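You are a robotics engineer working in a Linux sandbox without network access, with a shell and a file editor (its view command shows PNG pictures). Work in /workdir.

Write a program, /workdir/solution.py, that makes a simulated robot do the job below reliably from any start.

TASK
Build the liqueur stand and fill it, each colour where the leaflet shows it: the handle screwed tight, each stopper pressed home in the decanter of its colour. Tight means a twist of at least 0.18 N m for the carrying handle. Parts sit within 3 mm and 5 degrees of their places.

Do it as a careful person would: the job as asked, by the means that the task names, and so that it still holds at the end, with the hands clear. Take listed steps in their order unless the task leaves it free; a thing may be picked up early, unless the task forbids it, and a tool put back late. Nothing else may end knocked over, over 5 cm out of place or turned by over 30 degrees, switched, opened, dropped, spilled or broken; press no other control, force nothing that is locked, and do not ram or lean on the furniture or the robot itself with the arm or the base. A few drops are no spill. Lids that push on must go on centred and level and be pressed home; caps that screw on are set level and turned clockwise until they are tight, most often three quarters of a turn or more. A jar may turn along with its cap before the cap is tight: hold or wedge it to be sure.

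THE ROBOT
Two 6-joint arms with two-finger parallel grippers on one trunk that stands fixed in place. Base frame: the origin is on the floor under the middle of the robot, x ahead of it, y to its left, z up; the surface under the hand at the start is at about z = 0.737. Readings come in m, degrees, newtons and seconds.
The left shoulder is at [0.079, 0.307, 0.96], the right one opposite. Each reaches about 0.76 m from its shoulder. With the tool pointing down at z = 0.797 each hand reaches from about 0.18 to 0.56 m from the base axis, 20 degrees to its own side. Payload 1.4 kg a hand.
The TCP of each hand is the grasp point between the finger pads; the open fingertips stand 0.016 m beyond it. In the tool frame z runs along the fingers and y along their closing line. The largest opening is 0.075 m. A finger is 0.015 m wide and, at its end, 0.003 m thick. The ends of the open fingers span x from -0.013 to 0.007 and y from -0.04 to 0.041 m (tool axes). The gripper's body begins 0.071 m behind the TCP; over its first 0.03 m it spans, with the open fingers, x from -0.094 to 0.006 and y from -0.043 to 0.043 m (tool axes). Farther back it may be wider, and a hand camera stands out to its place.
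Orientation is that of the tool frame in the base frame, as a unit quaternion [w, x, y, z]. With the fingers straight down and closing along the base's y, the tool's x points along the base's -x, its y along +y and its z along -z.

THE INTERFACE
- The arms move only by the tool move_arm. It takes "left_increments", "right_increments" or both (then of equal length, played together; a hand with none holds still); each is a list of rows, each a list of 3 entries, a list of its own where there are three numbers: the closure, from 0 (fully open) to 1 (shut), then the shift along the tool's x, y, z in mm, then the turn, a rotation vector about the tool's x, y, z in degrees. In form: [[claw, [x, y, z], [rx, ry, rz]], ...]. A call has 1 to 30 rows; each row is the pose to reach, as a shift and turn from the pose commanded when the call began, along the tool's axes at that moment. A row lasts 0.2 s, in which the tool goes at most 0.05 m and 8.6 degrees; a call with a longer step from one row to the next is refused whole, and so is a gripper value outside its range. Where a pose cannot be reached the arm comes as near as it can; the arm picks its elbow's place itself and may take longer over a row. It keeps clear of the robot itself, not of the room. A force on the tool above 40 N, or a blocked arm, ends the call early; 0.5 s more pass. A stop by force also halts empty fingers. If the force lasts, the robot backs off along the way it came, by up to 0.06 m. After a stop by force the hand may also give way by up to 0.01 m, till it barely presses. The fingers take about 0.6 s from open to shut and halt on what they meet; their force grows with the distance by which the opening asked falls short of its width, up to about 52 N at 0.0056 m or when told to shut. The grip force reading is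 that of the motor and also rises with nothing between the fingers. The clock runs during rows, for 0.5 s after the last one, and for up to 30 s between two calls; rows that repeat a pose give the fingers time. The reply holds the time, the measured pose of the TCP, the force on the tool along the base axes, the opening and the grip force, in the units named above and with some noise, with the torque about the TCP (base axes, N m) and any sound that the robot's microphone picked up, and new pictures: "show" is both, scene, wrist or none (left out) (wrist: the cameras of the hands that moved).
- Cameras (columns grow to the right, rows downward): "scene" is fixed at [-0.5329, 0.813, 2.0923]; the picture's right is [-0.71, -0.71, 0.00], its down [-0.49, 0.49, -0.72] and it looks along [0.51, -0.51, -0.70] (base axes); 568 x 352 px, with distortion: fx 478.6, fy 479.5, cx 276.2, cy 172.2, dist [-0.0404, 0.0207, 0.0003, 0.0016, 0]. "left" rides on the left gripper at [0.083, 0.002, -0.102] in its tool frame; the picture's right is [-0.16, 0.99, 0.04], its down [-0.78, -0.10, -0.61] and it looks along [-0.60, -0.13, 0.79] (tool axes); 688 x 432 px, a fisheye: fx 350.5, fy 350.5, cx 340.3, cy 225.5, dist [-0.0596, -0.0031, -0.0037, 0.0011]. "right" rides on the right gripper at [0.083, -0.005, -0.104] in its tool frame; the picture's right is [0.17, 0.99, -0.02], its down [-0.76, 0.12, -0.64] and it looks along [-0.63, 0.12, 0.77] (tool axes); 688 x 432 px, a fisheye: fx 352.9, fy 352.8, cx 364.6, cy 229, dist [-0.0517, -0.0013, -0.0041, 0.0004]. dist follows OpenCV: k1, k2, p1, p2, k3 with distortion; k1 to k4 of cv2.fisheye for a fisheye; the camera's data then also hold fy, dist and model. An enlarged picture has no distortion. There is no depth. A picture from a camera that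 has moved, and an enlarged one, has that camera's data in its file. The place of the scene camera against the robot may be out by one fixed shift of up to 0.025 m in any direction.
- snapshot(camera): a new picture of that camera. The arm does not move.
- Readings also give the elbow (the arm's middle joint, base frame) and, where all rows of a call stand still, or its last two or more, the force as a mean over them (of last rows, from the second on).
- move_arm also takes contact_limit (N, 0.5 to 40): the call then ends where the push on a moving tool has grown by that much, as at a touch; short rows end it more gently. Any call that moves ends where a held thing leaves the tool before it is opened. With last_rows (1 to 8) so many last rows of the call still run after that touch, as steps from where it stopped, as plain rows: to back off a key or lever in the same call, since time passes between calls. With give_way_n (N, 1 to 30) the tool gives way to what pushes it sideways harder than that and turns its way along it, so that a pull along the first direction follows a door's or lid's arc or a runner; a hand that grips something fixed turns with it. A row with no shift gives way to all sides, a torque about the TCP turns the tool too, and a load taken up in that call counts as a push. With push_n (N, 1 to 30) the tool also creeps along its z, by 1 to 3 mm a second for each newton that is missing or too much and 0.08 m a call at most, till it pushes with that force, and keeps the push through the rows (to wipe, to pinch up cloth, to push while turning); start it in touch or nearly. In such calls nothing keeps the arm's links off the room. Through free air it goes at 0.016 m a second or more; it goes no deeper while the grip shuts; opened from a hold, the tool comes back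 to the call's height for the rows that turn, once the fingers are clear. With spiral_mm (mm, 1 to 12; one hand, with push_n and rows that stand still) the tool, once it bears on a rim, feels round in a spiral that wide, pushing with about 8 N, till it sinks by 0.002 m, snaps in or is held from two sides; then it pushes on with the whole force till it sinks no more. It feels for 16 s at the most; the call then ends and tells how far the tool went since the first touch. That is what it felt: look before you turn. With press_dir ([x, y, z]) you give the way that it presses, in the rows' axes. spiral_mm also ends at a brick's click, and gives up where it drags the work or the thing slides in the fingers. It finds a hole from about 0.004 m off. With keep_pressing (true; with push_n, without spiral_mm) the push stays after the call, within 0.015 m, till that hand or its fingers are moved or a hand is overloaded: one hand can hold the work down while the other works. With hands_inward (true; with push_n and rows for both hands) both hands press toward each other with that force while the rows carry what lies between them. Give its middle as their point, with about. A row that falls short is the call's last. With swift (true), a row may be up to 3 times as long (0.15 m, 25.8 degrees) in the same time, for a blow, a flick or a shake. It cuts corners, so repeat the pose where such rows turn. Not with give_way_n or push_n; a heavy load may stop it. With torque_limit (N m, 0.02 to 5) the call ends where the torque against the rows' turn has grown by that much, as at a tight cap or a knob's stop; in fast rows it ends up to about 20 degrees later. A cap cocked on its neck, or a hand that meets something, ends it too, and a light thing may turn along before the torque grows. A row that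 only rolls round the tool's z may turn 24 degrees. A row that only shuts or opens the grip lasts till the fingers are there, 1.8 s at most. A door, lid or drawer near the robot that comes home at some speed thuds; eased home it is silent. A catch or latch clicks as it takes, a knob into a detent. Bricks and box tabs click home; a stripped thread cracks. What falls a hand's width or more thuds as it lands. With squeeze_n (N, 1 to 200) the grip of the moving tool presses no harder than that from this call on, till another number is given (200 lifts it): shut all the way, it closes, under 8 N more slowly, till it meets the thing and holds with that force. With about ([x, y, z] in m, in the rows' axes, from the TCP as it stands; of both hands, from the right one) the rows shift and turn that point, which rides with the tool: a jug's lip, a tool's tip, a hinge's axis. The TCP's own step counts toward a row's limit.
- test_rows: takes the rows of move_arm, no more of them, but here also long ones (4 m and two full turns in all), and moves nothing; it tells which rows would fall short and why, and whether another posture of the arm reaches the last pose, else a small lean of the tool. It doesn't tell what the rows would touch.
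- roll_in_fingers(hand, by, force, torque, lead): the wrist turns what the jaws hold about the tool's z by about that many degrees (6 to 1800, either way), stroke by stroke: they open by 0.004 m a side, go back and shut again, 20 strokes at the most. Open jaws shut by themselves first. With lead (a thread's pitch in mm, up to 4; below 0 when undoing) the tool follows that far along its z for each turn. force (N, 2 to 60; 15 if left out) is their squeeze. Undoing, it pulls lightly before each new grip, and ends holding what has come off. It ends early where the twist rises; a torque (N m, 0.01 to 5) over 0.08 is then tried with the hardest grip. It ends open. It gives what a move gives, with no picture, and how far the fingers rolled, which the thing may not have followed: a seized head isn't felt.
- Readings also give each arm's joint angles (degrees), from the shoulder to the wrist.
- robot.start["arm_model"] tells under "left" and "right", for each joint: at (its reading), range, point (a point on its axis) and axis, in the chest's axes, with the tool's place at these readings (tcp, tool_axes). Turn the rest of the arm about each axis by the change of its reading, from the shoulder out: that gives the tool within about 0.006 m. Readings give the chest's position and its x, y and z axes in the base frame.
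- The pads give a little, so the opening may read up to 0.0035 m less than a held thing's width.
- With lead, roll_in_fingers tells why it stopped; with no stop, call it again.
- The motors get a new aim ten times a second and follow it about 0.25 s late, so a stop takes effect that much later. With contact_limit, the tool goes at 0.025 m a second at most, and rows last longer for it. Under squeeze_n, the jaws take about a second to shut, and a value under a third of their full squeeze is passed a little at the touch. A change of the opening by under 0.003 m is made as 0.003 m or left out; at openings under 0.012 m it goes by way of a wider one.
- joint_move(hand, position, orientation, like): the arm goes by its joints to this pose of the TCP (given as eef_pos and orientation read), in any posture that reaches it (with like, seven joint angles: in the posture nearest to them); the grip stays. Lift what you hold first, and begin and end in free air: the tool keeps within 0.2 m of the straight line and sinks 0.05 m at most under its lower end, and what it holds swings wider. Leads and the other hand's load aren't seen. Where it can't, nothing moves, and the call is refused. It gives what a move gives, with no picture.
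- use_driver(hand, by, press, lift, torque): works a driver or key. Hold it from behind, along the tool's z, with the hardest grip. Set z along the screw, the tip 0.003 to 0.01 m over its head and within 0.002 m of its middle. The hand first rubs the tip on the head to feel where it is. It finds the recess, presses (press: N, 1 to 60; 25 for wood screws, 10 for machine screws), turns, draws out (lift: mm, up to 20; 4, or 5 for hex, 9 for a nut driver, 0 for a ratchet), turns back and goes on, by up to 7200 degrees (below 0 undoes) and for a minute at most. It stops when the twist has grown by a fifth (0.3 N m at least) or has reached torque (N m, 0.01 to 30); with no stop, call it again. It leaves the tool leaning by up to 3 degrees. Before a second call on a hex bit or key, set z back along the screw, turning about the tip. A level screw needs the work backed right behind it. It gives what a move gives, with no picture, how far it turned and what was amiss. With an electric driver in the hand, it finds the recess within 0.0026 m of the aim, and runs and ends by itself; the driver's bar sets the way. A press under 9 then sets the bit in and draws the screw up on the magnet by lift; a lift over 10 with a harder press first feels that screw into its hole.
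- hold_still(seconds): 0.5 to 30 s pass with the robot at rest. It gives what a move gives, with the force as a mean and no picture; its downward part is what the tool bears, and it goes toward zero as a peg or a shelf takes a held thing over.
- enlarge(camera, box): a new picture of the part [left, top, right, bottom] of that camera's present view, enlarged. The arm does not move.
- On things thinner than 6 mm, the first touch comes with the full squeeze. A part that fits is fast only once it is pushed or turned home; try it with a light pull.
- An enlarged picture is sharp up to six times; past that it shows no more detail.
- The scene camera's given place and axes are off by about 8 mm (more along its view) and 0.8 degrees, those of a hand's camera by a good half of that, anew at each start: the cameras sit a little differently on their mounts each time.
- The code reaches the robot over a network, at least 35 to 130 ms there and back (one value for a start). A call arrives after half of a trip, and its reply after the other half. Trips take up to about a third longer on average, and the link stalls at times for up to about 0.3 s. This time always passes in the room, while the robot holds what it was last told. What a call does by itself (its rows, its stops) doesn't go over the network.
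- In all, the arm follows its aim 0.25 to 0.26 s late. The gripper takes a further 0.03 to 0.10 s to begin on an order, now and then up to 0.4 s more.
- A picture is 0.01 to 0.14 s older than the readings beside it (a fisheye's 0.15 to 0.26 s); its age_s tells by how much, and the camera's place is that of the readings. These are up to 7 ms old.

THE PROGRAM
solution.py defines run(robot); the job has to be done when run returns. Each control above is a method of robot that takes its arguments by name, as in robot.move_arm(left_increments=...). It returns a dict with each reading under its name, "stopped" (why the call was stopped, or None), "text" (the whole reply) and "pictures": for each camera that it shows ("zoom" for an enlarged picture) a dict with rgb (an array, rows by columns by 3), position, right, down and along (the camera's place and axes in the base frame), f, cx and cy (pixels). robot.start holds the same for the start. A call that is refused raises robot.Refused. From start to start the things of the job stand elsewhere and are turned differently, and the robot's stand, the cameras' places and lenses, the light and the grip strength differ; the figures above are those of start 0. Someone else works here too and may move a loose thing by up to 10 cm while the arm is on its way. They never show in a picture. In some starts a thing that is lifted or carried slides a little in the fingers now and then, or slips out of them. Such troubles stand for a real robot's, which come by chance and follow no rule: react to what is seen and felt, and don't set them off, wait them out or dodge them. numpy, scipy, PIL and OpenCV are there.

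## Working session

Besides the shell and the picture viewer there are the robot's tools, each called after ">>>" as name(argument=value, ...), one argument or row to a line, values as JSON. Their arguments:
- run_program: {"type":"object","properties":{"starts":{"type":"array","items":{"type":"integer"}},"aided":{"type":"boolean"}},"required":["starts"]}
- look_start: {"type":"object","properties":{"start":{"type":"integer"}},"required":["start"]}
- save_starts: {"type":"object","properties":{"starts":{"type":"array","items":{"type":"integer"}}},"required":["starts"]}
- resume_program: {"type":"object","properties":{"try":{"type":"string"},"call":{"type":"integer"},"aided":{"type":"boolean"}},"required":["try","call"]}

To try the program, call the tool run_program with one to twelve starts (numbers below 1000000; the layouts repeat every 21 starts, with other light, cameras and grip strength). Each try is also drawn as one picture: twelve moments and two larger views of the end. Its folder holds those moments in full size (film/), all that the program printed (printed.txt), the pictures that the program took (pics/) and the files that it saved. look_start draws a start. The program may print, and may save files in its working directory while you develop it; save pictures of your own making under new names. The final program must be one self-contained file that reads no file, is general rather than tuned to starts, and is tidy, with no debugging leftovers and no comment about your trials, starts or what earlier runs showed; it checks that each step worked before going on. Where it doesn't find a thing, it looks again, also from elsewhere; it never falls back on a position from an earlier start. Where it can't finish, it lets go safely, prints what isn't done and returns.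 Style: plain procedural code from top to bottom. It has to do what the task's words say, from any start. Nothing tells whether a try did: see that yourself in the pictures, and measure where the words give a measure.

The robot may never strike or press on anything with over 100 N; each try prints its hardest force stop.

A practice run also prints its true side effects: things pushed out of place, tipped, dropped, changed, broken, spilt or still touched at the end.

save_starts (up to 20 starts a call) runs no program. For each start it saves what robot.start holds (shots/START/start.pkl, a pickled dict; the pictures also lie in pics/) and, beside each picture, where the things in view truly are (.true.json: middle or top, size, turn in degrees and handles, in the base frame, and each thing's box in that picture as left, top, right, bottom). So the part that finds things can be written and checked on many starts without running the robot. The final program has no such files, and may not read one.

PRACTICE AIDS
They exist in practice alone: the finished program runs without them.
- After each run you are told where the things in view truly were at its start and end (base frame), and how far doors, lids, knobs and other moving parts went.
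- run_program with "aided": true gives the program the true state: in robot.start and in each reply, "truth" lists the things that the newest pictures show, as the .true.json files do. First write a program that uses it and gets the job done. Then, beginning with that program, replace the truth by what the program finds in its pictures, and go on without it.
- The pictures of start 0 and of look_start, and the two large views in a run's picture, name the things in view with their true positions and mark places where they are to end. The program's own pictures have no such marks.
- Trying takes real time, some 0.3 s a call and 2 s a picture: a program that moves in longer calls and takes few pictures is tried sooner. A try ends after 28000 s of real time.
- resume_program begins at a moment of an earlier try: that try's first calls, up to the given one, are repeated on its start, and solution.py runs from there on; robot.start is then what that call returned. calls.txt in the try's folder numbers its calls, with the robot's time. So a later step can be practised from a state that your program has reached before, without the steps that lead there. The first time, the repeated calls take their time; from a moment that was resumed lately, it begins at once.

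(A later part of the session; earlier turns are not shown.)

```bash
cd /workdir/src; cat 75_plan.py 80_fasten.py 90_run.py
```

```text
# ---------------------------------------------------------------- planning the moves

TABLE = {"kind": "table", "T": pose()}
RELAY_COST = 1.2
SHOVE = 0.05
NO_MOVE = {"cost": np.inf}
BASE_SHIFTS = [(0, 0, 0)] + [about(2, angle * DEG) @ [-far, 0, 0] for far in (0.02, 0.038) for angle in (-80, -40, 0, 40, 80)]
BASE_TURNS = np.arange(-24, 25, 8) * DEG


def place_costs(thing, place, grips):
    return {hand: rate_grips(hand, thing, pose_of(place), grips, place["depth"] + LEAD_IN)[0] for hand in SIDE}


def best_grip(thing, T, grips, costs):
    """The cheapest way to hold a thing at T, given what each hand's grips cost at the move's other end."""
    best = NO_MOVE
    for hand, cost in costs.items():
        usable = some_grips(dict(grips, cost=grips["cost"] + cost), np.isfinite(cost))
        if len(usable["cost"]):
            here, tools = rate_grips(hand, thing, T, usable)
            i = np.argmin(here + usable["cost"])
            if here[i] + usable["cost"][i] < best["cost"]:
                best = dict(some_grips(usable, i), cost=here[i] + usable["cost"][i], hand=hand, thing=thing, tool=tools[i])
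    return best


def on_table(T):
    return {"host": TABLE, "at": T, "depth": 0.0, "proud": 0.0 if T[2, 2] > 0.7 else 0.01}


def spare_places(thing, count):
    """Some places where a thing could be set down for a while: on bare table, or for the plate on its rest."""
    kind, chance, cells = thing["kind"], world["chance"], world["cells"]
    if kind == "plate":
        steps = chance.uniform(-1, 1, (12 * count, 6)) * (0, 0, 1.6, 0.016, 0.045, 0)
        steps[:, 3] *= np.cos(steps[:, 2])
        poses = shifted(known("rest")[0]["T"] @ nudge(steps), UP * height_of("rest"))
        room = clearance(placed_balls(poses, thing_balls(kind)), obstacles(thing, *known("rest")))
        return [on_table(T) for T in poses[room > 4 * MM]]
    taken = clearance(np.append(cells + UP * 0.01, 0 * cells[..., :1], axis=2)[..., None, :], obstacles()) < 0.035
    cells = cells[cv2.erode(np.uint8((world["bare"] > 0) | taken), np.ones((3, 3), np.uint8), borderValue=0) > 0]
    places = []
    for _ in range(count):
        lying = kind in ("stopper", "pillar") or (not upright(thing) and chance.random() < 0.5)
        poses = shifted(resting_poses(kind, lying, 24)[chance.integers(24)], cells)
        room = clearance(placed_balls(poses, thing_balls(kind)), obstacles(thing))
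        cost = length(cells[:, :2] - chance.normal((0.42, 0), (0.08, 0.25))) - 3 * room
        if (room > 0.015).any():
            places.append(on_table(poses[np.argmin(cost + 9 * (room <= 0.015))]))
    return places


def cheapest(moves):
    return min(moves, key=lambda move: move["cost"], default=NO_MOVE)


def moves_to(thing, stops, grips):
    """The best move of a thing to each of some places that it can reach."""
    rated = {hand: rate_grips(hand, thing, thing["T"], grips) for hand in SIDE}
    grips, costs = dict(grips, index=np.arange(len(grips["T"]))), {hand: rated[hand][0] for hand in SIDE}
    moves = [dict(best_grip(thing, pose_of(stop), grips, costs), to=stop) for stop in stops]
    return [dict(move, tool=rated[move["hand"]][1][move["index"]]) for move in moves if np.isfinite(move["cost"])]


def later_costs(things, holes):
    """For each of the things, how much harder it gets to fill the holes with the others once that one is used."""
    if not 0 < len(holes) < len(things):
        return np.zeros(len(things))
    grips = grips_of(things[0]["kind"])
    costs = [[min(best_grip(thing, thing["T"], grips, there)["cost"], 6) for thing in things]
             for there in (place_costs(things[0], place, grips) for place in holes)]
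    totals = {order: sum(row[i] for row, i in zip(costs, order)) for order in itertools.permutations(range(len(things)), len(holes))}
    without = np.array([min(total for order, total in totals.items() if i not in order) for i in range(len(things))])
    return without - without.min()


def plan_move(things, place, holes):
    """The best first move that brings one of the things to a place: straight there, or by way of a stop."""
    moves, later = [], dict(zip(map(id, things), later_costs(things, holes)))
    for awkward, count, good_enough in ((False, 12, 3.5), (True, 16, 7), (True, 40, 20)):
        grips = grips_of(things[0]["kind"], awkward)
        there = place_costs(things[0], place, grips)
        moves += [dict(best_grip(thing, thing["T"], grips, there), to=place) for thing in things]
        if cheapest(moves)["cost"] > good_enough:
            stops = [dict(stop, onward=RELAY_COST + best_grip(things[0], pose_of(stop), grips, there)["cost"])
                     for stop in holes + spare_places(things[0], count)]
            stops = [stop for stop in stops if stop["onward"] < cheapest(moves)["cost"]]
            for thing in things:
                first = any_grips(thing) if good_enough > 7 else grips
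                moves += [dict(move, cost=move["cost"] + move["to"]["onward"]) for move in moves_to(thing, stops, first)]
        if cheapest(moves)["cost"] < good_enough + RELAY_COST:
            break
    return min(moves, key=lambda move: move["cost"] + later.get(id(move.get("thing")), 0))


def cost_among(things, thing, grips=None):
    """What the easiest grip on a thing would cost if only these other things were there."""
    present, world["things"] = world["things"], things
    grips = grips or any_grips(thing)
    cost = best_grip(thing, thing["T"], grips, dict.fromkeys(SIDE, 0 * grips["cost"]))["cost"]
    world["things"] = present
    return cost


def move_away(thing, point):
    """The best move of a thing to a handy place that is well away from a point."""
    grips = grips_of(thing["kind"])
    stops = [stop for stop in spare_places(thing, 40) if length(stop["at"][:3, 3] - point) > 0.24
             and cost_among(obstacles(thing), dict(thing, T=stop["at"]), grips) < 1]
    return cheapest(moves_to(thing, stops, any_grips(thing)))


def shove_along(thing, way):
    """The best push of a lying thing along a way with shut fingers; the handier it lies then, the cheaper."""
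    path = shifted(thing["T"], np.outer([0.4, 0.7, 1], way * SHOVE))
    if clearance(placed_balls(path, thing_balls(thing["kind"])), obstacles(thing)).min() < 5 * MM:
        return NO_MOVE
    behind = middle_of(thing) - np.outer(np.arange(0, 0.1, MM), way)
    behind = behind[np.argmax(distance(thing, to_local(thing["T"], behind)) > 0.014)]
    push, moves = way * (SHOVE + 0.008), []
    for hand in SIDE:
        x, y, _ = to_local(SHOULDER[hand], behind)
        yaw, pitch, roll = world["chance"].uniform((-0.6, 1.9, -1.7), (0.6, 3.1, 1.7), (8000, 3)).T
        tools = pose(behind, about(2, yaw + np.arctan2(y, x)) @ about(1, pitch) @ about(2, roll)) @ pose((0, 0, 3 * MM - TIP))
        cost = np.zeros(len(tools))
        for step in np.outer([0, 1, 0.5], push):
            free = np.isfinite(cost)
            cost[free] += rate_tools(hand, shifted(tools[free], step), 0 * cost[free], thing, shifted(thing["T"], step), HOVER) / 3
        moves.append({"cost": cost.min(), "hand": hand, "thing": thing, "tool": tools[cost.argmin()], "push": push})
    move, shoved = cheapest(moves), dict(thing, T=path[-1])
    if np.isfinite(move["cost"]):
        move["cost"] += min(cost_among(obstacles(thing), shoved, grips_of(thing["kind"], awkward=True)), 5)
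        move["cost"] += 150 * max(min(length((middle_of(shoved) - SHOULDER[hand][:3, 3])[:2]) for hand in SIDE) - 0.64, 0)
    return dict(move, width=0.0, opening=0.0)


def make_room(thing):
    """A move that frees a thing which is hard to grip: a loose neighbour is taken away, or else it is shoved."""
    others = [t for t in loose_things() if t is not thing and t["kind"] in PROFILE]
    others.sort(key=lambda t: length(middle_of(t) - middle_of(thing)))
    present = cost_among(obstacles(), thing)
    if present < 5:
        return NO_MOVE
    for count, other in enumerate(others[:5], 1):
        if cost_among(obstacles(*others[:count]), thing) < min(present - 3, 7):
            move = move_away(other, middle_of(thing))
            if np.isfinite(move["cost"]):
                return move
    return cheapest(shove_along(thing, way) for way in about(2, np.arange(0, 360, 15) * DEG)[:, 0] if not upright(thing))


def unless_too_hard(move, things):
    """The given move of one of the things; if it is very hard, a move that frees one of them first."""
    freeing = cheapest(make_room(thing) for thing in things if move["cost"] > 10)
    return freeing if np.isfinite(freeing["cost"]) else move


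def set_aside(hand):
    """Put down on the table what the hand holds, if anything."""
    thing = arms[hand]["held"]
    places = spare_places(thing, 30) + [on_table(thing["origin"])] if thing else []
    costs = [rate_grips(hand, thing, pose_of(place), grip_now(hand))[0][0] for place in places]
    for i in np.argsort(costs)[:4]:
        if not has_dropped(hand) and lead_in(hand, places[i]):
            let_go(hand, arms[hand]["release"])
            rise(hand)


def shove(move):
    """Push a thing along with shut fingers; where it ends up has to be seen."""
    glide(move["hand"], shifted(tool_pose(move["hand"]), move["push"]), 0.1)
    rise(move["hand"])
    forget(move["thing"])


def carry_out(move):
    """Shove a thing, or pick it up and put it into a place. Tells whether it is seen to sit there."""
    hand = move["hand"]
    if not (grasp if "push" in move else pick)(move):
        world["failures"].append((hand, move["tool"]))
    elif "push" in move:
        shove(move)
    elif lead_in(hand, move["to"]):
        let_go(hand, move["opening"])
        rise(hand)
        return sits_in(hand, move["thing"], move["to"])
    else:
        world["failures"].append((hand, tool_pose(hand)))
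        set_aside(hand)
    return False


def hands_are_free():
    return not any(arm["held"] for arm in arms.values())


def working_cost(base, T):
    """How hard it would be to lay the plate and to put in the glasses next to the handle, with the base at pose T."""
    parts = [{"kind": kind, "T": shifted(T, (0.008, 0, 0)) @ pose(sized([0, y, z]))}
             for kind, y, z in (("plate", 0, 49.5), ("handle", 0, 54.5), ("glass", 56, 22.3), ("glass", -56, 22.3))]
    filling = max(cost_among(parts, glass, plain_grips("glass")) for glass in parts[2:])
    # Until the plate gives a hold for it, the base can be shifted but hardly turned.
    plate, grips = known("plate")[0], grips_of("plate")
    place = on_table(pose(T[:3, 3] + UP * 0.08, base["T"][:3, :3]))
    return filling + min(best_grip(plate, plate["T"], grips, place_costs(plate, place, grips))["cost"], 2.5)


def in_the_way(base, goal, things):
    """Those of the things that the base would come up against if it were slid to a pose."""
    swept = placed_balls(between(base["T"], goal, np.linspace(0, 1, 5)), thing_balls("base"))
    gaps = [clearance(swept, [thing]) for thing in things]
    return [thing for thing, gap in zip(things, gaps) if gap.min() < min(0, gap[0] - 2 * MM)]


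def handy_pose(base):
    """Where the base should stand: as it does, or shifted a little if that makes the work much easier."""
    others, options = [thing for thing in obstacles(*known("pillar")) if not thing.get("mounted")], []
    for shift, angle in itertools.product(BASE_SHIFTS, BASE_TURNS):
        T = shifted(base["T"], shift) @ pose(axes=about(2, angle))
        barring = in_the_way(base, between(base["T"], T, 1.1), others)
        if all(other["kind"] in GRIP_PLACES for other in barring):
            options.append((1.2 + 0.2 * len(barring) + 0.1 * abs(angle), T))
    best = (working_cost(base, base["T"]), base["T"])
    for bother, T in sorted(options, key=lambda option: option[0]):
        cost = bother + working_cost(base, T) if bother + 1.8 < best[0] else np.inf
        if cost < best[0]:
            best = (cost, T)
    return best[1]


def fetch_early(base, goal):
    """Bring forward what is in the base's way, and what the stand will hide from the hands once it is built up."""
    stand = [{"kind": "stand", "T": goal, "box": sized([(-x, -y, 0), (x, y, z)])}
             for x, y, z in ((122, 87, 23), (115, 81, 56), (73, 71, 79), (81, 26, 95), (67, 16, 175))]
    for _ in range(8):
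        take_stock([])
        fixed, moves = obstacles(base, *[t for t in loose_things() if sort_of(t) != "rack"]), []
        for thing in known("glass") + known("decanter") + known("stopper") + known("handle"):
            later = cost_among(fixed + stand[:2 if thing["kind"] == "handle" else 5], thing)
            if (later > 3.5 and later > min(cost_among(fixed + [base], thing) + 1.3, 7)) or in_the_way(base, goal, [thing]):
                moves.append(unless_too_hard(move_away(thing, goal[:3, 3]), [thing]))
        if np.isinf(cheapest(moves)["cost"]) or not hands_are_free():
            break
        carry_out(cheapest(moves))


def sliding_grip(part, change):
    """The best grip on the base's post or on the plate for sliding the stand by a change of pose."""
    kind = "post" if part["kind"] == "base" else "plate"
    grips, ways = plain_grips(kind), list(itertools.product(SIDE, spins_of(kind)))
    cost = grips["cost"]
    for step in (change, inverse(change)):
        move_stand(step)
        cost = cost + [rate_tools(hand, part["T"] @ spin @ grips["T"], grips["opening"], part, part["T"], HOVER) for hand, spin in ways]
    way, i = np.unravel_index(cost.argmin(), cost.shape)
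    return dict(some_grips(grips, i), cost=cost[way, i], hand=ways[way][0], thing=part, tool=part["T"] @ ways[way][1] @ grips["T"][i])


def slide_stand(part, goal):
    """Slide the stand over the table by the base or the plate, if the way is clear, until it is seen at its goal.

    A plate that this has raised from its pillars counts as loose again.
    """
    base = known("base")[0]
    for _ in range(2):
        left = as_nudge(inverse(base["T"]) @ goal)
        if not part["mounted"] or (length(left[3:]) < 0.012 and (part is base or abs(left[2]) < 3 * DEG)):
            break
        end = pose(goal[:3, 3], base["T"][:3, :3]) if part is base else goal
        blocked = in_the_way(base, end, [thing for thing in obstacles() if not thing.get("mounted")])
        move = NO_MOVE if blocked else sliding_grip(part, end @ inverse(base["T"]))
        if np.isfinite(move["cost"]) and grasp(move):
            hand, before = move["hand"], tool_pose(move["hand"])
            drag(hand, shifted(end, UP * (base["T"] - end)[2, 3]) @ inverse(base["T"]) @ before)
            move_stand(tool_pose(hand) @ inverse(before))
            set_fingers(hand, move["opening"], 2)
            rise(hand)
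            find_stand_again(hand)
            part["mounted"] = part is base or sits_in(hand, part, part["place"])


def make_handy(part):
    """Slide the stand to where it is easy to work on; that place is chosen anew if someone has moved it."""
    base = known("base")[0]
    if length(base["T"][:3, 3] - base.get("left at", 0)) > 0.02:
        base["goal"] = handy_pose(base)
        fetch_early(base, base["goal"])
    slide_stand(part, base["goal"])
    base["left at"] = base["T"][:3, 3]


def easiest_order(kind, places):
    """An order in which to fill places so that those filled early bar the later ones least."""
    grips = plain_grips(kind)
    things, order = [{"kind": kind, "T": pose_of(place), "place": place} for place in places], []
    while things:
        costs = [cost_among(obstacles() + things, thing, grips) + 3 * thing["T"][0, 3] for thing in things]
        order.insert(0, things.pop(np.argmin(costs))["place"])
    return order


def next_move(things, place, holes):
    """The move that gets one of the things nearer to a place; what is in the way there goes first."""
    shaft = placed_balls(shifted(pose_of(place), np.outer([0, 0.02, 0.04], UP)), thing_balls(things[0]["kind"]))
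    for other in loose_things():
        if other["kind"] in PROFILE and clearance(shaft, [other]).min() < 2 * MM:
            if not any(other is thing for thing in things):
                return move_away(other, middle_of(other))
            things = [other]
    return unless_too_hard(plan_move(things, place, holes), things)


def bring(kind, place, holes=()):
    """Get a thing of that kind and of the place's colour into it, trying again as need be. Returns it, or None."""
    for _ in range(12):
        take_stock([kind])
        things = [t for t in loose_things() if t["kind"] == kind and place["colour"] in (None, t["colour"])]
        move = next_move(things, place, list(holes)) if things and hands_are_free() else NO_MOVE
        if np.isinf(move["cost"]):
            return None
        if carry_out(move) and move["to"] is place:
            thing = move["thing"]
            thing.update(mounted=True, place=place, T=carried(kind, thing["T"], pose_of(place)) @ thing["T"])
            return thing
    return None


# ---------------------------------------------------------------- screwing the handle tight

KNOB_HEIGHT = 104
KNOB_OPENING = 0.046
TIGHT_TORQUE = 0.36
LAST_TURN = 15 * DEG


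def best_stroke(handle):
    """The hand, its first pose and its clockwise angle for the easiest long turn of the knob."""
    grips, step, best = plain_grips("handle"), 7.5 * DEG, (np.inf, None, None, 0)
    for hand, grip in itertools.product(SIDE, grips["T"][grips["cost"] < 0.29]):
        tools = pose(handle["T"][:3, 3], about(2, -step * np.arange(48))) @ grip
        cost = np.tile(rate_tools(hand, tools, np.full(48, KNOB_OPENING), handle, handle["T"], 0.035), 2)
        for first, count in itertools.product(range(48), range(5, 25)):
            total = cost[first:first + count + 1].max() + 36 / (count - 2)
            if total < best[0]:
                best = (total, hand, tools[first], count * step - LAST_TURN)
    return best[1:]


def swing(hand, start, knob, angles, **options):
    """Take the tool clockwise round the upright through the knob, from pose start through the angles."""
    return play(hand, joints_for(hand, pose(knob, about(2, -angles)) @ pose(-knob) @ start), **options)


def handle_gap(hand, handle, plate):
    """How far the handle's foot is above the plate, or None if the handle isn't seen on its stud."""
    measure_host(hand, plate)
    found = best_fit(look_at(hand, handle), handle, (1, 1, 15, 1.5, 1.5, 3), 2 * MM)
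    if not matches(found, 0.4):
        return None
    handle["T"] = found["T"]
    return handle["T"][2, 3] - plate["T"][2, 3] - height_of("plate")


def tighten(hand, knob, idle):
    """Turn on in small steps until the twist shows that the handle is tight. Returns the greatest twist."""
    start, twist = tool_at(hand, arms[hand]["aim"]), 0.0
    for angle in np.linspace(0, LAST_TURN, 7)[1:]:
        if twist < TIGHT_TORQUE:
            swing(hand, start, knob, np.array([angle - DEG, angle, angle]))
            twist = max(twist, arms[hand]["torque"][2] - idle)
    return twist


def screw_in(handle, plate):
    """Turn the handle down its stud, stroke by stroke. Tells whether it ended tight."""
    hand, tool, span = best_stroke(handle)
    if not hand:
        return False
    arm, idle, tight = arms[hand], [], False
    park(OTHER[hand])
    arm["opening"] = KNOB_OPENING
    pinch = to_local(tool, handle["T"][:3, 3] + UP * sized(KNOB_HEIGHT))
    if not travel(hand, joints_for(hand, shifted(tool, UP * 0.035))):
        return False
    for _ in range(int(2700 * DEG / span)):
        gap = handle_gap(hand, handle, plate)
        if gap is None or (tight and gap < 1.5 * MM):
            break
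        knob = np.append(plate["T"][:2, 3], handle["T"][2, 3] + sized(KNOB_HEIGHT))
        tool = shifted(tool, knob - to_world(tool, pinch))
        if not settle(hand, tool):
            break
        play(hand, [arm["aim"]] * 3, [0.036, 0.03, 0])
        pressed, angles = shifted(tool, -UP * 3 * MM), np.linspace(0, span, int(span / (4 * DEG)) + 2)
        stopped = swing(hand, pressed, knob, angles[1:], torque_limit=0.22)
        if stopped:
            tight = tighten(hand, knob, np.median(idle or [0.05])) > 0.24
        else:
            idle.append(arm["torque"][2])
        set_fingers(hand, KNOB_OPENING, 2)
        turned = -turn_vector(tool_at(hand, arm["aim"])[:3, :3] @ tool[:3, :3].T)[2]
        swing(hand, tool, knob, np.linspace(turned, 0, int(abs(turned) / (7 * DEG)) + 2))
    rise(hand)
    return tight and gap is not None and gap < 1.5 * MM


# ---------------------------------------------------------------- pressing a stopper home

FIRM_PUSH = 31


def pressing_grip(stopper):
    """The grip on a stopper from which a push straight down bends the wrist least."""
    grips, moves = grips_of("stopper"), []
    for hand in SIDE:
        cost, tools = rate_grips(hand, stopper, stopper["T"], grips)
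        q = joints_for(hand, tools)
        aims = pushing_down(q, FIRM_PUSH)
        cost += grips["cost"] + 5 * length(aims - q) + 20 * np.maximum(2 * DEG - leeway(aims), 0)
        i = np.argmin(cost)
        moves.append(dict(some_grips(grips, i), cost=cost[i], hand=hand, thing=stopper, tool=tools[i]))
    return cheapest(moves)


def push_down(hand):
    """Push down ever harder with what the hand grips. Tells whether it snapped in or bore a firm push."""
    arm, snaps = arms[hand], world["snaps"]
    start, home = arm["aim"], False
    for force in range(4, 50, 3):
        aim = pushing_down(start, force)
        if home or leeway(aim) < 0 or play(hand, np.linspace(arm["aim"], aim, 3)[1:]):
            break
        home = world["snaps"] > snaps or arm["force"][2] > FIRM_PUSH
    play(hand, paced(np.linspace(arm["aim"], start, 20), 0.4))
    return home


def press_home(neck):
    """Put its stopper into a decanter's neck, take it anew from above and press it home. Tells whether that worked."""
    stopper, home = None, False
    for _ in range(5):
        if not is_known(stopper):
            stopper, home = bring("stopper", neck), False
        move = pressing_grip(stopper) if stopper else NO_MOVE
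        if np.isinf(move["cost"]):
            break
        if grasp(move):
            home = push_down(move["hand"])
            set_fingers(move["hand"], move["opening"], 2)
            rise(move["hand"])
        if sits_in(move["hand"], stopper, neck) and home:
            return True
        world["failures"].append((move["hand"], move["tool"]))
    return False


# ---------------------------------------------------------------- the job

def hole(host, spot, seat, entry, colour=None, proud=0.0):
    """A place, from the heights in mm at which a thing is seated and at which it enters; it may stay a little proud."""
    return {"host": host, "at": pose(sized([*spot, seat])), "depth": float(sized(entry - seat)), "colour": colour, "proud": proud * MM}


def get_bearings():
    """Calibrate the arms, find all things and read the leaflet. Returns the base and the plan."""
    world["things"] = [{"kind": "unknown", "T": pose(), "rough": True, "box": [(near, -0.9, 0), (1.0, 0.9, TABLE_HEIGHT + high)]}
                       for near, high in ((0.2, 0.13), (0.7, 0.3))]
    base, hand = find_base()
    if not (base and calibrate(hand, base) and calibrate(OTHER[hand], base)):
        return None, None
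    base["mounted"] = True
    world["things"].append(base)
    world["cells"] = plane_grid((0.2, -0.85), (0.92, 0.95), 0.03, world["table"])
    world.update(unseen=nearness(middle_of(base), 0.55), bare=np.zeros(world["cells"].shape[:2]))
    if not take_stock(set(STOCK) - {"rack"}):
        return base, None
    world["things"] = [thing for thing in world["things"] if thing["kind"] != "unknown"]
    return base, find_front(base) and known("leaflet")[0]["plan"]


def lay_plate(base):
    """Lay the plate on the pillars and turn the stand by it as need be. Returns the plate once it lies flat, or None."""
    for _ in range(3):
        plate = bring("plate", hole(base, (0, 0), 49.5, 66.8))
        if not plate:
            break
        make_handy(plate)
        if plate["mounted"]:
            return plate
    return None


def build():
    """Go through the leaflet's steps. Returns the first one that could not be done, or None."""
    base, plan = get_bearings()
    if not plan:
        return "finding the parts and reading the leaflet"
    make_handy(base)

    corners = easiest_order("pillar", [hole(base, corner, 10.3, 22.3) for corner in CORNERS])
    if not all(bring("pillar", corner, corners[i + 1:]) for i, corner in enumerate(corners)):
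        return "setting the pillars into the base"
    make_handy(base)

    plate = lay_plate(base)
    if not plate:
        return "laying the plate on the pillars"

    handle = bring("handle", hole(plate, (0, 0), 8.5, 17.3, proud=2))
    if not (handle and screw_in(handle, plate)):
        return "screwing the handle tight"

    for kind, row in (("glass", BACK_ROW), ("glass", FRONT_ROW), ("decanter", MIDDLE_ROW)):
        places = easiest_order(kind, [hole(plate, spot, -27.2, 5, plan[spot]) for spot in row])
        if not all(bring(kind, place) for place in places):
            return f"putting each {kind} in its place"

    necks = [hole(decanter, (0, 0), 103, 118, decanter["colour"], proud=1.5) for decanter in known("decanter") if decanter.get("mounted")]
    if not all(press_home(neck) for neck in easiest_order("stopper", necks)):
        return "pressing the stoppers home"
    return None


def withdraw():
    """Put down whatever is still held and take both hands clear."""
    for hand in list(SIDE) * 2:
        set_aside(hand)
        park(hand)


def run(robot):
    wake_up(robot)
    try:
        undone = build()
    except robot.Refused as refusal:
        undone = f"the step in which the robot refused a call ({refusal})"
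    withdraw()
    print(f"Not done: {undone}, and all that follows it." if undone else "The stand is built and filled.")
```

```bash
cd /workdir/src; cat 70_handle.py 40_move.py
```

```text
# ---------------------------------------------------------------- picking up and putting in
# A place is a pose "at" in the frame of a "host", with the "depth" by which the thing sinks into it.

def pose_of(place, lift=0.0):
    return shifted(place["host"]["T"] @ place["at"], UP * lift)


def carried(kind, old, new):
    """The least motion that takes a thing from one pose to another, leaving out turns that change nothing."""
    if kind in SLAB:
        new = min(new @ spins_of(kind), key=lambda T: abs(wrap(yaw_of(T) - yaw_of(old))))
        return new @ inverse(old)
    return pose(new[:3, 3], align(old[:3, 2], new[:3, 2])) @ pose(-old[:3, 3])


def measure_in_hand(hand, view, flip=False):
    """Find how the held thing sits in the fingers; it may have slid or swung between the pads."""
    thing, tool = arms[hand]["held"], tool_pose(hand)
    before, best = thing["T"], None
    for swing, doubt in [(0, 2)] + [(angle, 9) for angle in (0, 4, -4, 9, -9, 16, -16, 26, -26)]:
        thing["T"] = tool @ pose(axes=about(1, swing * DEG)) @ thing["in hand"]
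        found = best_fit(view, thing, (2, 6, 2, doubt + 1, 1, doubt + 1), doubt * MM, tool[:3, :3], flip)
        if matches(found, best["match"] + 0.04 if best else 0.4):
            best = found
        if matches(best, 0.62):
            break
    thing["T"] = best["T"] if best else before
    thing["in hand"] = inverse(tool) @ thing["T"]


def move_stand(change):
    for thing in world["things"]:
        if thing.get("mounted"):
            moved = change @ thing["T"]
            thing["T"] = pose(moved[:3, 3], about(2, yaw_of(moved)))


def measure_stand(hand, part, doubt, view=None):
    """Look at the base or the plate and correct the pose of all that is mounted."""
    spread = (0.15, 0.15, 0.3, 1.5, 1.5, 1) if view else (0.15, 0.15, 0.4 * doubt / MM, doubt / MM, doubt / MM, 1.2)
    found = best_fit(view or look_at(hand, part, 0.0, 0.75), part, spread, doubt)
    if matches(found, 0.45):
        move_stand(found["T"] @ inverse(part["T"]))
    return matches(found, 0.45)


def measure_host(hand, host, view=None):
    """Correct the pose of what takes a thing: by a close picture if there is one, else by ever wider ones.

    A decanter that is hidden behind its stopper is placed by the plate.
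    """
    correct = measure_stand if host["kind"] in SLAB else measure
    if host["kind"] == "table" or (view and correct(hand, host, 4 * MM, view)) or correct(hand, host, 4 * MM):
        return True
    if host["kind"] == "decanter":
        host["T"] = pose_of(host["place"])
        return measure_host(hand, host["place"]["host"])
    return correct(hand, host, 0.015)


def find_stand_again(hand):
    """Search widely for a stand that someone may have moved."""
    part = [thing for thing in known("base") + known("plate") if thing.get("mounted")][-1]
    view = go_and_see(hand, middle_of(part), 0.12, 0.4) and look_at(hand, part, 0.1)
    starts = part["T"] @ pose(axes=about(2, np.arange(-32, 33, 4) * DEG)) if view else []
    found = best_of(fit(view, part, (1, 1, 5, 100, 100, 2), 0.11, guess=T) for T in starts)
    if matches(found):
        move_stand(found["T"] @ inverse(part["T"]))


def rise(hand, height=HOVER):
    """Go up and away, as far as the joints allow."""
    tools = backed_off(tool_pose(hand), np.linspace([height], 0, 9))
    return glide(hand, tools[np.argmax(leeway(joints_for(hand, tools)) > 0)])


def let_go(hand, opening):
    arm = arms[hand]
    del arm["held"]["in hand"]
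    arm["held"] = None
    set_fingers(hand, opening, 2)


def has_dropped(hand):
    """Whether the held thing is gone from the fingers; if so, it will be searched for."""
    thing = arms[hand]["held"]
    if thing and not still_holds(hand):
        let_go(hand, 0.03)
        forget(thing)
    return not arms[hand]["held"]


def grasp(move):
    """Go to a thing, see where it is now, and shut the fingers on it. Tells whether they hold it."""
    hand, thing, tool, width, opening = (move[key] for key in ("hand", "thing", "tool", "width", "opening"))
    arm, planned = arms[hand], thing["T"]
    park(OTHER[hand])
    arm["opening"] = arm["release"] = opening
    if not travel(hand, joints_for(hand, backed_off(tool, HOVER))):
        return False
    scan(hand, middle_of(thing), 0.16)
    if not (measure_host(hand, thing) if thing.get("mounted") else is_known(thing) and measure(hand, thing, 10 * MM, flip=True)):
        if not thing.get("mounted"):
            forget(thing)
        return False
    goal = carried(thing["kind"], planned, thing["T"]) @ tool
    if length(as_nudge(inverse(tool) @ goal) / np.repeat([0.4, 0.02], 3)) > 1:
        return False
    if np.isinf(rate_tools(hand, goal[None], np.array([opening]), thing, thing["T"], 0.02)[0]):
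        return False
    reached = all(settle(hand, backed_off(goal, height), 3 * MM) for height in (HOVER, 4 * MM))
    if reached and measure(hand, thing, 2 * MM):
        goal = carried(thing["kind"], planned, thing["T"]) @ tool
    if reached and settle(hand, goal):
        play(hand, [arm["aim"]] * 4, [width + 4 * MM, width, 0, 0])
        if -7 * MM < arm["width"] - width < 6 * MM:
            return True
        set_fingers(hand, opening, 2)
    rise(hand)
    return False


def pick(move):
    """Take a thing and lift it. Tells whether it is held."""
    hand, thing = move["hand"], move["thing"]
    if not grasp(move):
        return False
    in_hand, thing["origin"] = inverse(tool_pose(hand)) @ thing["T"], thing["T"]
    pinch = pose(to_world(in_hand, UP * (move["T"][2, 3] + 8 * MM * move["T"][2, 2])))
    square = pose(axes=align(in_hand[:3, 2], unit(in_hand[:3, 2] * [1, 0, 1])))
    arms[hand]["held"], thing["in hand"] = thing, pinch @ square @ inverse(pinch) @ in_hand
    rise(hand)
    if not has_dropped(hand):
        measure_in_hand(hand, look_at(hand, thing), flip=thing["kind"] == "pillar" and not upright(thing))
    return bool(arms[hand]["held"])


def grip_now(hand):
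    arm = arms[hand]
    return {"T": inverse(arm["held"]["in hand"])[None], "opening": np.array([arm["release"]]), "cost": np.zeros(1)}


def tool_over(thing, tool, place, lift):
    """The tool's pose, much like the given one, that has the held thing so high over its place."""
    return carried(thing["kind"], tool @ thing["in hand"], pose_of(place, lift)) @ tool


def line_up(hand, tool, place):
    """Steer the held thing by sight until it hangs just over its place. Tells whether that worked."""
    thing, aim = arms[hand]["held"], tool
    for closely in [False] + [True] * 3 * (place["depth"] > 0):
        if has_dropped(hand):
            return False
        view = look_at(hand, thing, 0.012)
        measure_in_hand(hand, view)
        if not measure_host(hand, place["host"], view if closely else None):
            return False
        before, aim = aim, tool_over(thing, tool, place, place["depth"] + 3.5 * MM)
        if closely and length(((aim - before) @ thing["in hand"])[:3, 3]) < 1.2 * MM:
            break
        if not settle(hand, aim, 2.2 * MM):
            return False
    return True


def sink(hand, tool, place, feelers):
    """Lower the held thing into its place; where it catches on the rim, feel round a few times.

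    Pressed on the rim, the wrist yields and the thing slides on outward, so each try starts a little short.
    """
    thing, depth, q = arms[hand]["held"], place["depth"], arms[hand]["q"]
    short = (tool_at(hand, pushing_down(q, 1.0)) - tool_at(hand, q))[:3, 3] * [1, 1, 0]
    offsets = [0.2 * short] + [short + about(2, 2.4 * i + feelers) @ [1.8 * MM * np.sqrt(i), 0, 0] for i in range(feelers)]

    def reaches(lift):
        stopped = glide(hand, shifted(tool_over(thing, tool, place, lift), offsets[0]), 0.08)
        return np.inf if stopped else thing["T"][2, 3] - pose_of(place)[2, 3]

    for lift in [depth - 8 * MM, depth - 14 * MM][:int(depth / 8 / MM)] + [-2 * MM]:
        while (height := reaches(lift)) > max(lift, place["proud"]) + 3.3 * MM:
            del offsets[0]
            if not offsets or height > depth + 4 * MM or np.isinf(reaches(height + 1.5 * MM)):
                return False
        offsets[0] = offsets[0] / 2
    return True


def lead_in(hand, place):
    """Carry the held thing over a place and lower it in. Tells whether it went down."""
    thing, depth = arms[hand]["held"], place["depth"]
    for feelers in (4, 8, 12) if depth else (0,):
        cost, (tool,) = rate_grips(hand, thing, pose_of(place), grip_now(hand), depth + LEAD_IN)
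        above = tool_over(thing, tool, place, depth + LEAD_IN)
        if np.isinf(cost[0]) or not travel(hand, joints_for(hand, above)):
            break
        lined_up = line_up(hand, tool, place)
        if lined_up and sink(hand, tool, place, feelers) and not has_dropped(hand):
            return True
        rise(hand, above[2, 3] - tool_pose(hand)[2, 3])
        if has_dropped(hand):
            break
        if depth and not lined_up:
            find_stand_again(hand)
    return False


def sits_in(hand, thing, place):
    """Look at a thing that was let go, from elsewhere too if need be. Tells whether it is in its place."""
    sides, seen, lean = [], False, (1.2 if thing["kind"] == "plate" and place["depth"] else 6) * DEG
    while len(sides) < 3:
        view, fits = look_at(hand, thing, 0.012), []
        for start in (carried(thing["kind"], thing["T"], pose_of(place)) @ thing["T"], thing["T"]):
            thing["T"] = start
            fits.append(best_fit(view, thing, (1.5, 1.5, 5, 2, 2, 3), 5 * MM))
        found = best_of(fits)
        if matches(found):
            thing["T"], seen = found["T"], True
            off = inverse(pose_of(place)) @ thing["T"]
            if length(off[:2, 3]) < 4.5 * MM and off[2, 3] < place["proud"] + 3 * MM and off[2, 2] > np.cos(lean):
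                return True
        if not place["depth"]:
            break
        sides.append(unit(tool_pose(hand)[:3, :3] @ [0.5, 0, -1]))
        if go_and_see(hand, middle_of(thing), 0.06, 0.25, UP, sides):
            measure_host(hand, place["host"])
    if not seen:
        forget(thing)
    return False


# ---------------------------------------------------------------- moving and looking

def read_pose(reply, hand):
    w, x, y, z = reply[hand + "_orientation"]
    return pose(reply[hand + "_eef_pos"], Rotation.from_quat([x, y, z, w]).as_matrix())


def picture_pose(picture):
    return pose(picture["position"], turn(turn_vector(np.column_stack([picture[k] for k in ("right", "down", "along")]))))


def take_readings(reply):
    world["snaps"] = world.get("snaps", 0) + ("snap" in reply.get("text", ""))
    for hand, arm in arms.items():
        arm["read"] = read_pose(reply, hand)
        q = solve_joints(inverse(SHOULDER[hand]) @ arm["read"])
        arm["drift"] = np.clip(arm["drift"] + (q - arm["q"]) / (0.1 * DEG), -1, 1)
        arm.update(q=q, width=reply[hand + "_gripper_width"], force=np.array(reply[hand + "_wrist_force"]),
                   torque=np.array(reply[hand + "_torque"]))
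        if arm["held"]:
            arm["held"]["T"] = tool_pose(hand) @ arm["held"]["in hand"]


def wake_up(robot):
    world.clear()
    world.update(robot=robot, scale=1.0, table=TABLE_HEIGHT, things=[], sightings=[], views=[], templates={},
                 failures=[], chance=np.random.default_rng(0))
    for hand in SIDE:
        lens = robot.start["pictures"][hand]
        arms[hand] = {"errors": USUAL_ERRORS, "lens": lens, "mount": inverse(read_pose(robot.start, hand)) @ picture_pose(lens),
                      "q": np.zeros(6), "drift": np.zeros(6), "opening": WIDEST, "held": None}
    take_readings(robot.start)
    for arm in arms.values():
        arm["aim"] = arm["q"]


def play(hand, postures, openings=None, **options):
    """Run through postures, a row each. Returns why the arm was stopped, or None."""
    arm, robot = arms[hand], world["robot"]
    openings = np.broadcast_to(arm["opening"] if openings is None else openings, len(postures))
    for first in range(0, len(postures), 30):
        aims, widths = np.array(postures[first:first + 30]), openings[first:first + 30]
        steps = as_nudge(inverse(link_frames(arm["aim"])[-1]) @ link_frames(aims)[-1])
        rows = [[float(np.clip(1 - width / WIDEST, 0, 1)), (step[3:] / MM).tolist(), (step[:3] / DEG).tolist()]
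                for step, width in zip(steps, widths)]
        reply = robot.move_arm(**{hand + "_increments": rows}, **options)
        take_readings(reply)
        arm.update(aim=arm["q"] if reply["stopped"] else aims[-1], opening=float(widths[-1]))
        if reply["stopped"]:
            return reply["stopped"]
    return None


def paced(postures, pace):
    """Pick rows from a finely divided way, so that the tool starts and ends gently."""
    tools = link_frames(postures)[-1]
    steps = as_nudge(inverse(tools[:-1]) @ tools[1:])
    rows = np.append(0, np.cumsum(np.maximum(length(steps[:, 3:]) / 0.046, length(steps[:, :3]) / (8 * DEG)) + 1e-9))
    count = int(rows[-1] / pace + 2.3)
    speed = np.minimum(np.minimum(np.arange(count) + 1, count - np.arange(count)) / 2.2, 1)
    marks = np.cumsum(speed) / speed.sum() * rows[-1]
    return np.column_stack([np.interp(np.append(marks, rows[-1]), rows, joint) for joint in postures.T])


def travel(hand, goal):
    """Take the arm round all things to a posture. Tells whether it got there."""
    for _ in range(2):
        postures = route(hand, goal)
        if postures is None:
            return False
        trim(hand)
        if not any(play(hand, paced(np.linspace(arms[hand]["aim"], q, 60), 1.0)) for q in postures):
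            return True
        if arms[hand]["held"] and not still_holds(hand):
            return False
    return False


def glide(hand, T, pace=0.4, **options):
    """Move the tool straight to pose T. Returns why it was stopped, or None."""
    postures = joints_for(hand, between(tool_at(hand, arms[hand]["aim"]), T, np.linspace(0, 1, 30)), arms[hand]["drift"])
    return play(hand, paced(postures, pace), **options)


def trim(hand):
    """In free air: allow from now on for what the arm hangs off its aim. The first millimetres are mere friction."""
    arm = arms[hand]
    off = length((tool_pose(hand) - tool_at(hand, arm["aim"]))[:3, 3])
    arm["aim"] = arm["aim"] + (arm["q"] - arm["aim"]) * np.interp(off, [1.5 * MM, 6 * MM], [0.2, 0.8])


def settle(hand, T, tolerance=1.5 * MM):
    """Glide to T, a few times if the tool comes to rest off it. False if it is blocked."""
    for _ in range(3):
        trim(hand)
        if glide(hand, T):
            return False
        off = length((tool_pose(hand) - T)[:3, 3])
        if off < tolerance:
            break
    return off < 6 * MM


def drag(hand, T):
    """Draw what the hand grips to pose T in small steps, allowing in each for what the joints have yielded so far."""
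    arm = arms[hand]
    for tool in shifted(between(tool_pose(hand), T, np.minimum(np.arange(1, 17) / 14, 1) ** 1.4), -UP * 0.5 * MM):
        aim = joints_for(hand, tool) + 0.9 * (arm["aim"] - arm["q"])
        if play(hand, np.linspace(arm["aim"], aim, 3)[1:]) or length((tool_pose(hand) - tool)[:3, 3]) > 0.015:
            break
    play(hand, np.linspace(arm["aim"], arm["q"], 6)[1:])


def set_fingers(hand, opening, rows=1, **options):
    arm = arms[hand]
    return play(hand, [arm["aim"]] * rows, np.linspace(arm["width"], opening, rows + 1)[1:], **options)


def still_holds(hand):
    return arms[hand]["width"] > 3 * MM


def look(hand, points, margin=0.01, widest=1.0):
    """An enlarged picture of the surroundings of some points, or None if they are out of view."""
    arm, lens = arms[hand], arms[hand]["lens"]
    around = np.reshape(points, (-1, 1, 3)) + margin * np.vstack([np.eye(3), -np.eye(3)])
    local = to_local(tool_pose(hand) @ camera_mount(hand), around.reshape(-1, 3))
    angle = np.minimum(np.arctan2(length(local[:, :2]), local[:, 2]), widest)
    radius = lens["f"] * angle * np.polyval([*lens["dist"][::-1], 1], angle ** 2)
    pixels = unit(local[:, :2]) * radius[:, None] + [lens["cx"], lens["cy"]]
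    middle, half = (pixels.max(0) + pixels.min(0)) / 2, np.maximum(np.ptp(pixels, axis=0) / 2, 55)
    box = np.clip([middle - half, middle + half], 0, lens["rgb"].shape[1::-1]).astype(int)
    if np.ptp(box, axis=0).min() < 30:
        return None
    picture = world["robot"].enlarge(camera=hand, box=box.ravel().tolist())["pictures"]["zoom"]
    q = solve_joints(inverse(SHOULDER[hand]) @ picture_pose(picture) @ inverse(arm["mount"]))
    return place_view({"rgb": picture["rgb"], "f": picture["f"], "centre": np.array([picture["cx"], picture["cy"]]),
                       "hand": hand, "q": q, "drift": arm["drift"], "width": arm["width"], "cache": {}})


def place_view(view):
    """Work out where camera and fingers were for a picture, by what is now known of the arm."""
    tool = true_frames(view["hand"], arms[view["hand"]]["errors"], view["q"], view["drift"])[-1]
    view.update(T=tool @ camera_mount(view["hand"]), fingers=[{"kind": "fingers", "T": tool, "opening": view["width"]}])
    return view


def look_at(hand, thing, margin=0.01, widest=1.0):
    return look(hand, corners_of(thing), margin, widest)


def viewpoints(hand, point, radius, count=50000):
    """Random postures whose camera shows a ball round the point beside the fingers; and the cameras' places."""
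    q = world["chance"].uniform(JOINT_RANGE[0] + 5 * DEG, JOINT_RANGE[1] - 5 * DEG, (count, 6))
    x, y, _ = to_local(SHOULDER[hand], point)
    q[:, 0] = np.arctan2(y, x) + q[:, 0] * 0.5
    q[:, 1] = world["chance"].uniform(0, 115 * DEG, count) - q[:, 2] - q[:, 3]
    q = q[leeway(q) > 5 * DEG]
    tool = tool_at(hand, q)
    eye = camera_mount(hand)[:3, 3]
    sight = rotate(np.swapaxes(tool[:, :3, :3], 1, 2), point - tool[:, :3, 3]) - eye
    size = np.arctan2(radius, length(sight))
    shows = ((np.abs(np.arctan2(-sight[:, 0], sight[:, 2]) - 17 * DEG) < np.maximum(14 * DEG - size, 4 * DEG))
             & (np.abs(np.arcsin(unit(sight)[:, 1])) < np.maximum(34 * DEG - size, 10 * DEG)))
    q, tool = q[shows], tool[shows]
    free = room_around(hand, q) > 0.025
    return q[free], tool[free, :3, 3] + tool[free, :3, :3] @ eye


def park(hand):
    """Fold the arm away on its own side."""
    goal = DEG * np.array([38 * SIDE[hand], -22, 8, 72, 0, 0])
    return effort(goal - arms[hand]["q"]) < 0.05 or travel(hand, goal)
```

```bash
cd /workdir/dev; time OMP_NUM_THREADS=1 python3 sim.py 029_184 029_162 2>&1 | tail -70
```

```text
029_184 dec>t 0.3 | SHOVE right [-29.    50.23   0.  ] [ 0.7   0.44 -0.57] [-0.7   0.24 -0.68] sto 16.7 FAIL| pil 1.3 | pil 1.1 | pil 0.9 | pil 0.8 | pla 1.2 | SLID [527. -53.] 116 | han 1.4 | gla 0.9 | gla 1.4 | gla 1.5 | gla 1.5 | gla 1.2 | gla 1.2 | dec 0.6 | dec 0.6 | sto 1.4 | sto>t 6.6 | sto 1.3 | The stand is built and filled.
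clock 771 cpu 161 /tmp/sim9192
029_162 gla>t 0.3 | pil 1.4 | pil 1.4 | pil 0.9 | pil 1.5 | pla 1.2 | SLID [511. -71.] -113 | han 0.9 | gla 1.4 | gla 1.2 | gla 1.1 | gla 1.0 | gla 0.8 | gla 1.5 | dec 1.0 | dec 0.4 |   LIMIT -4.5 ['build', '<genexpr>', 'press_home', 'bring', 'carry_out', 'carry_out', 'carry_out', 'lead_in', 'travel', 'travel', '<genexpr>']
  LIMIT -1.5 ['build', '<genexpr>', 'press_home', 'bring', 'carry_out', 'carry_out', 'carry_out', 'lead_in', 'travel', 'travel', '<genexpr>']
sto 2.1 | sto 3.2 | The stand is built and filled.
clock 718 cpu 28 /tmp/sim9192
real	3m9.488s
user	3m5.701s
sys	0m3.731s
```

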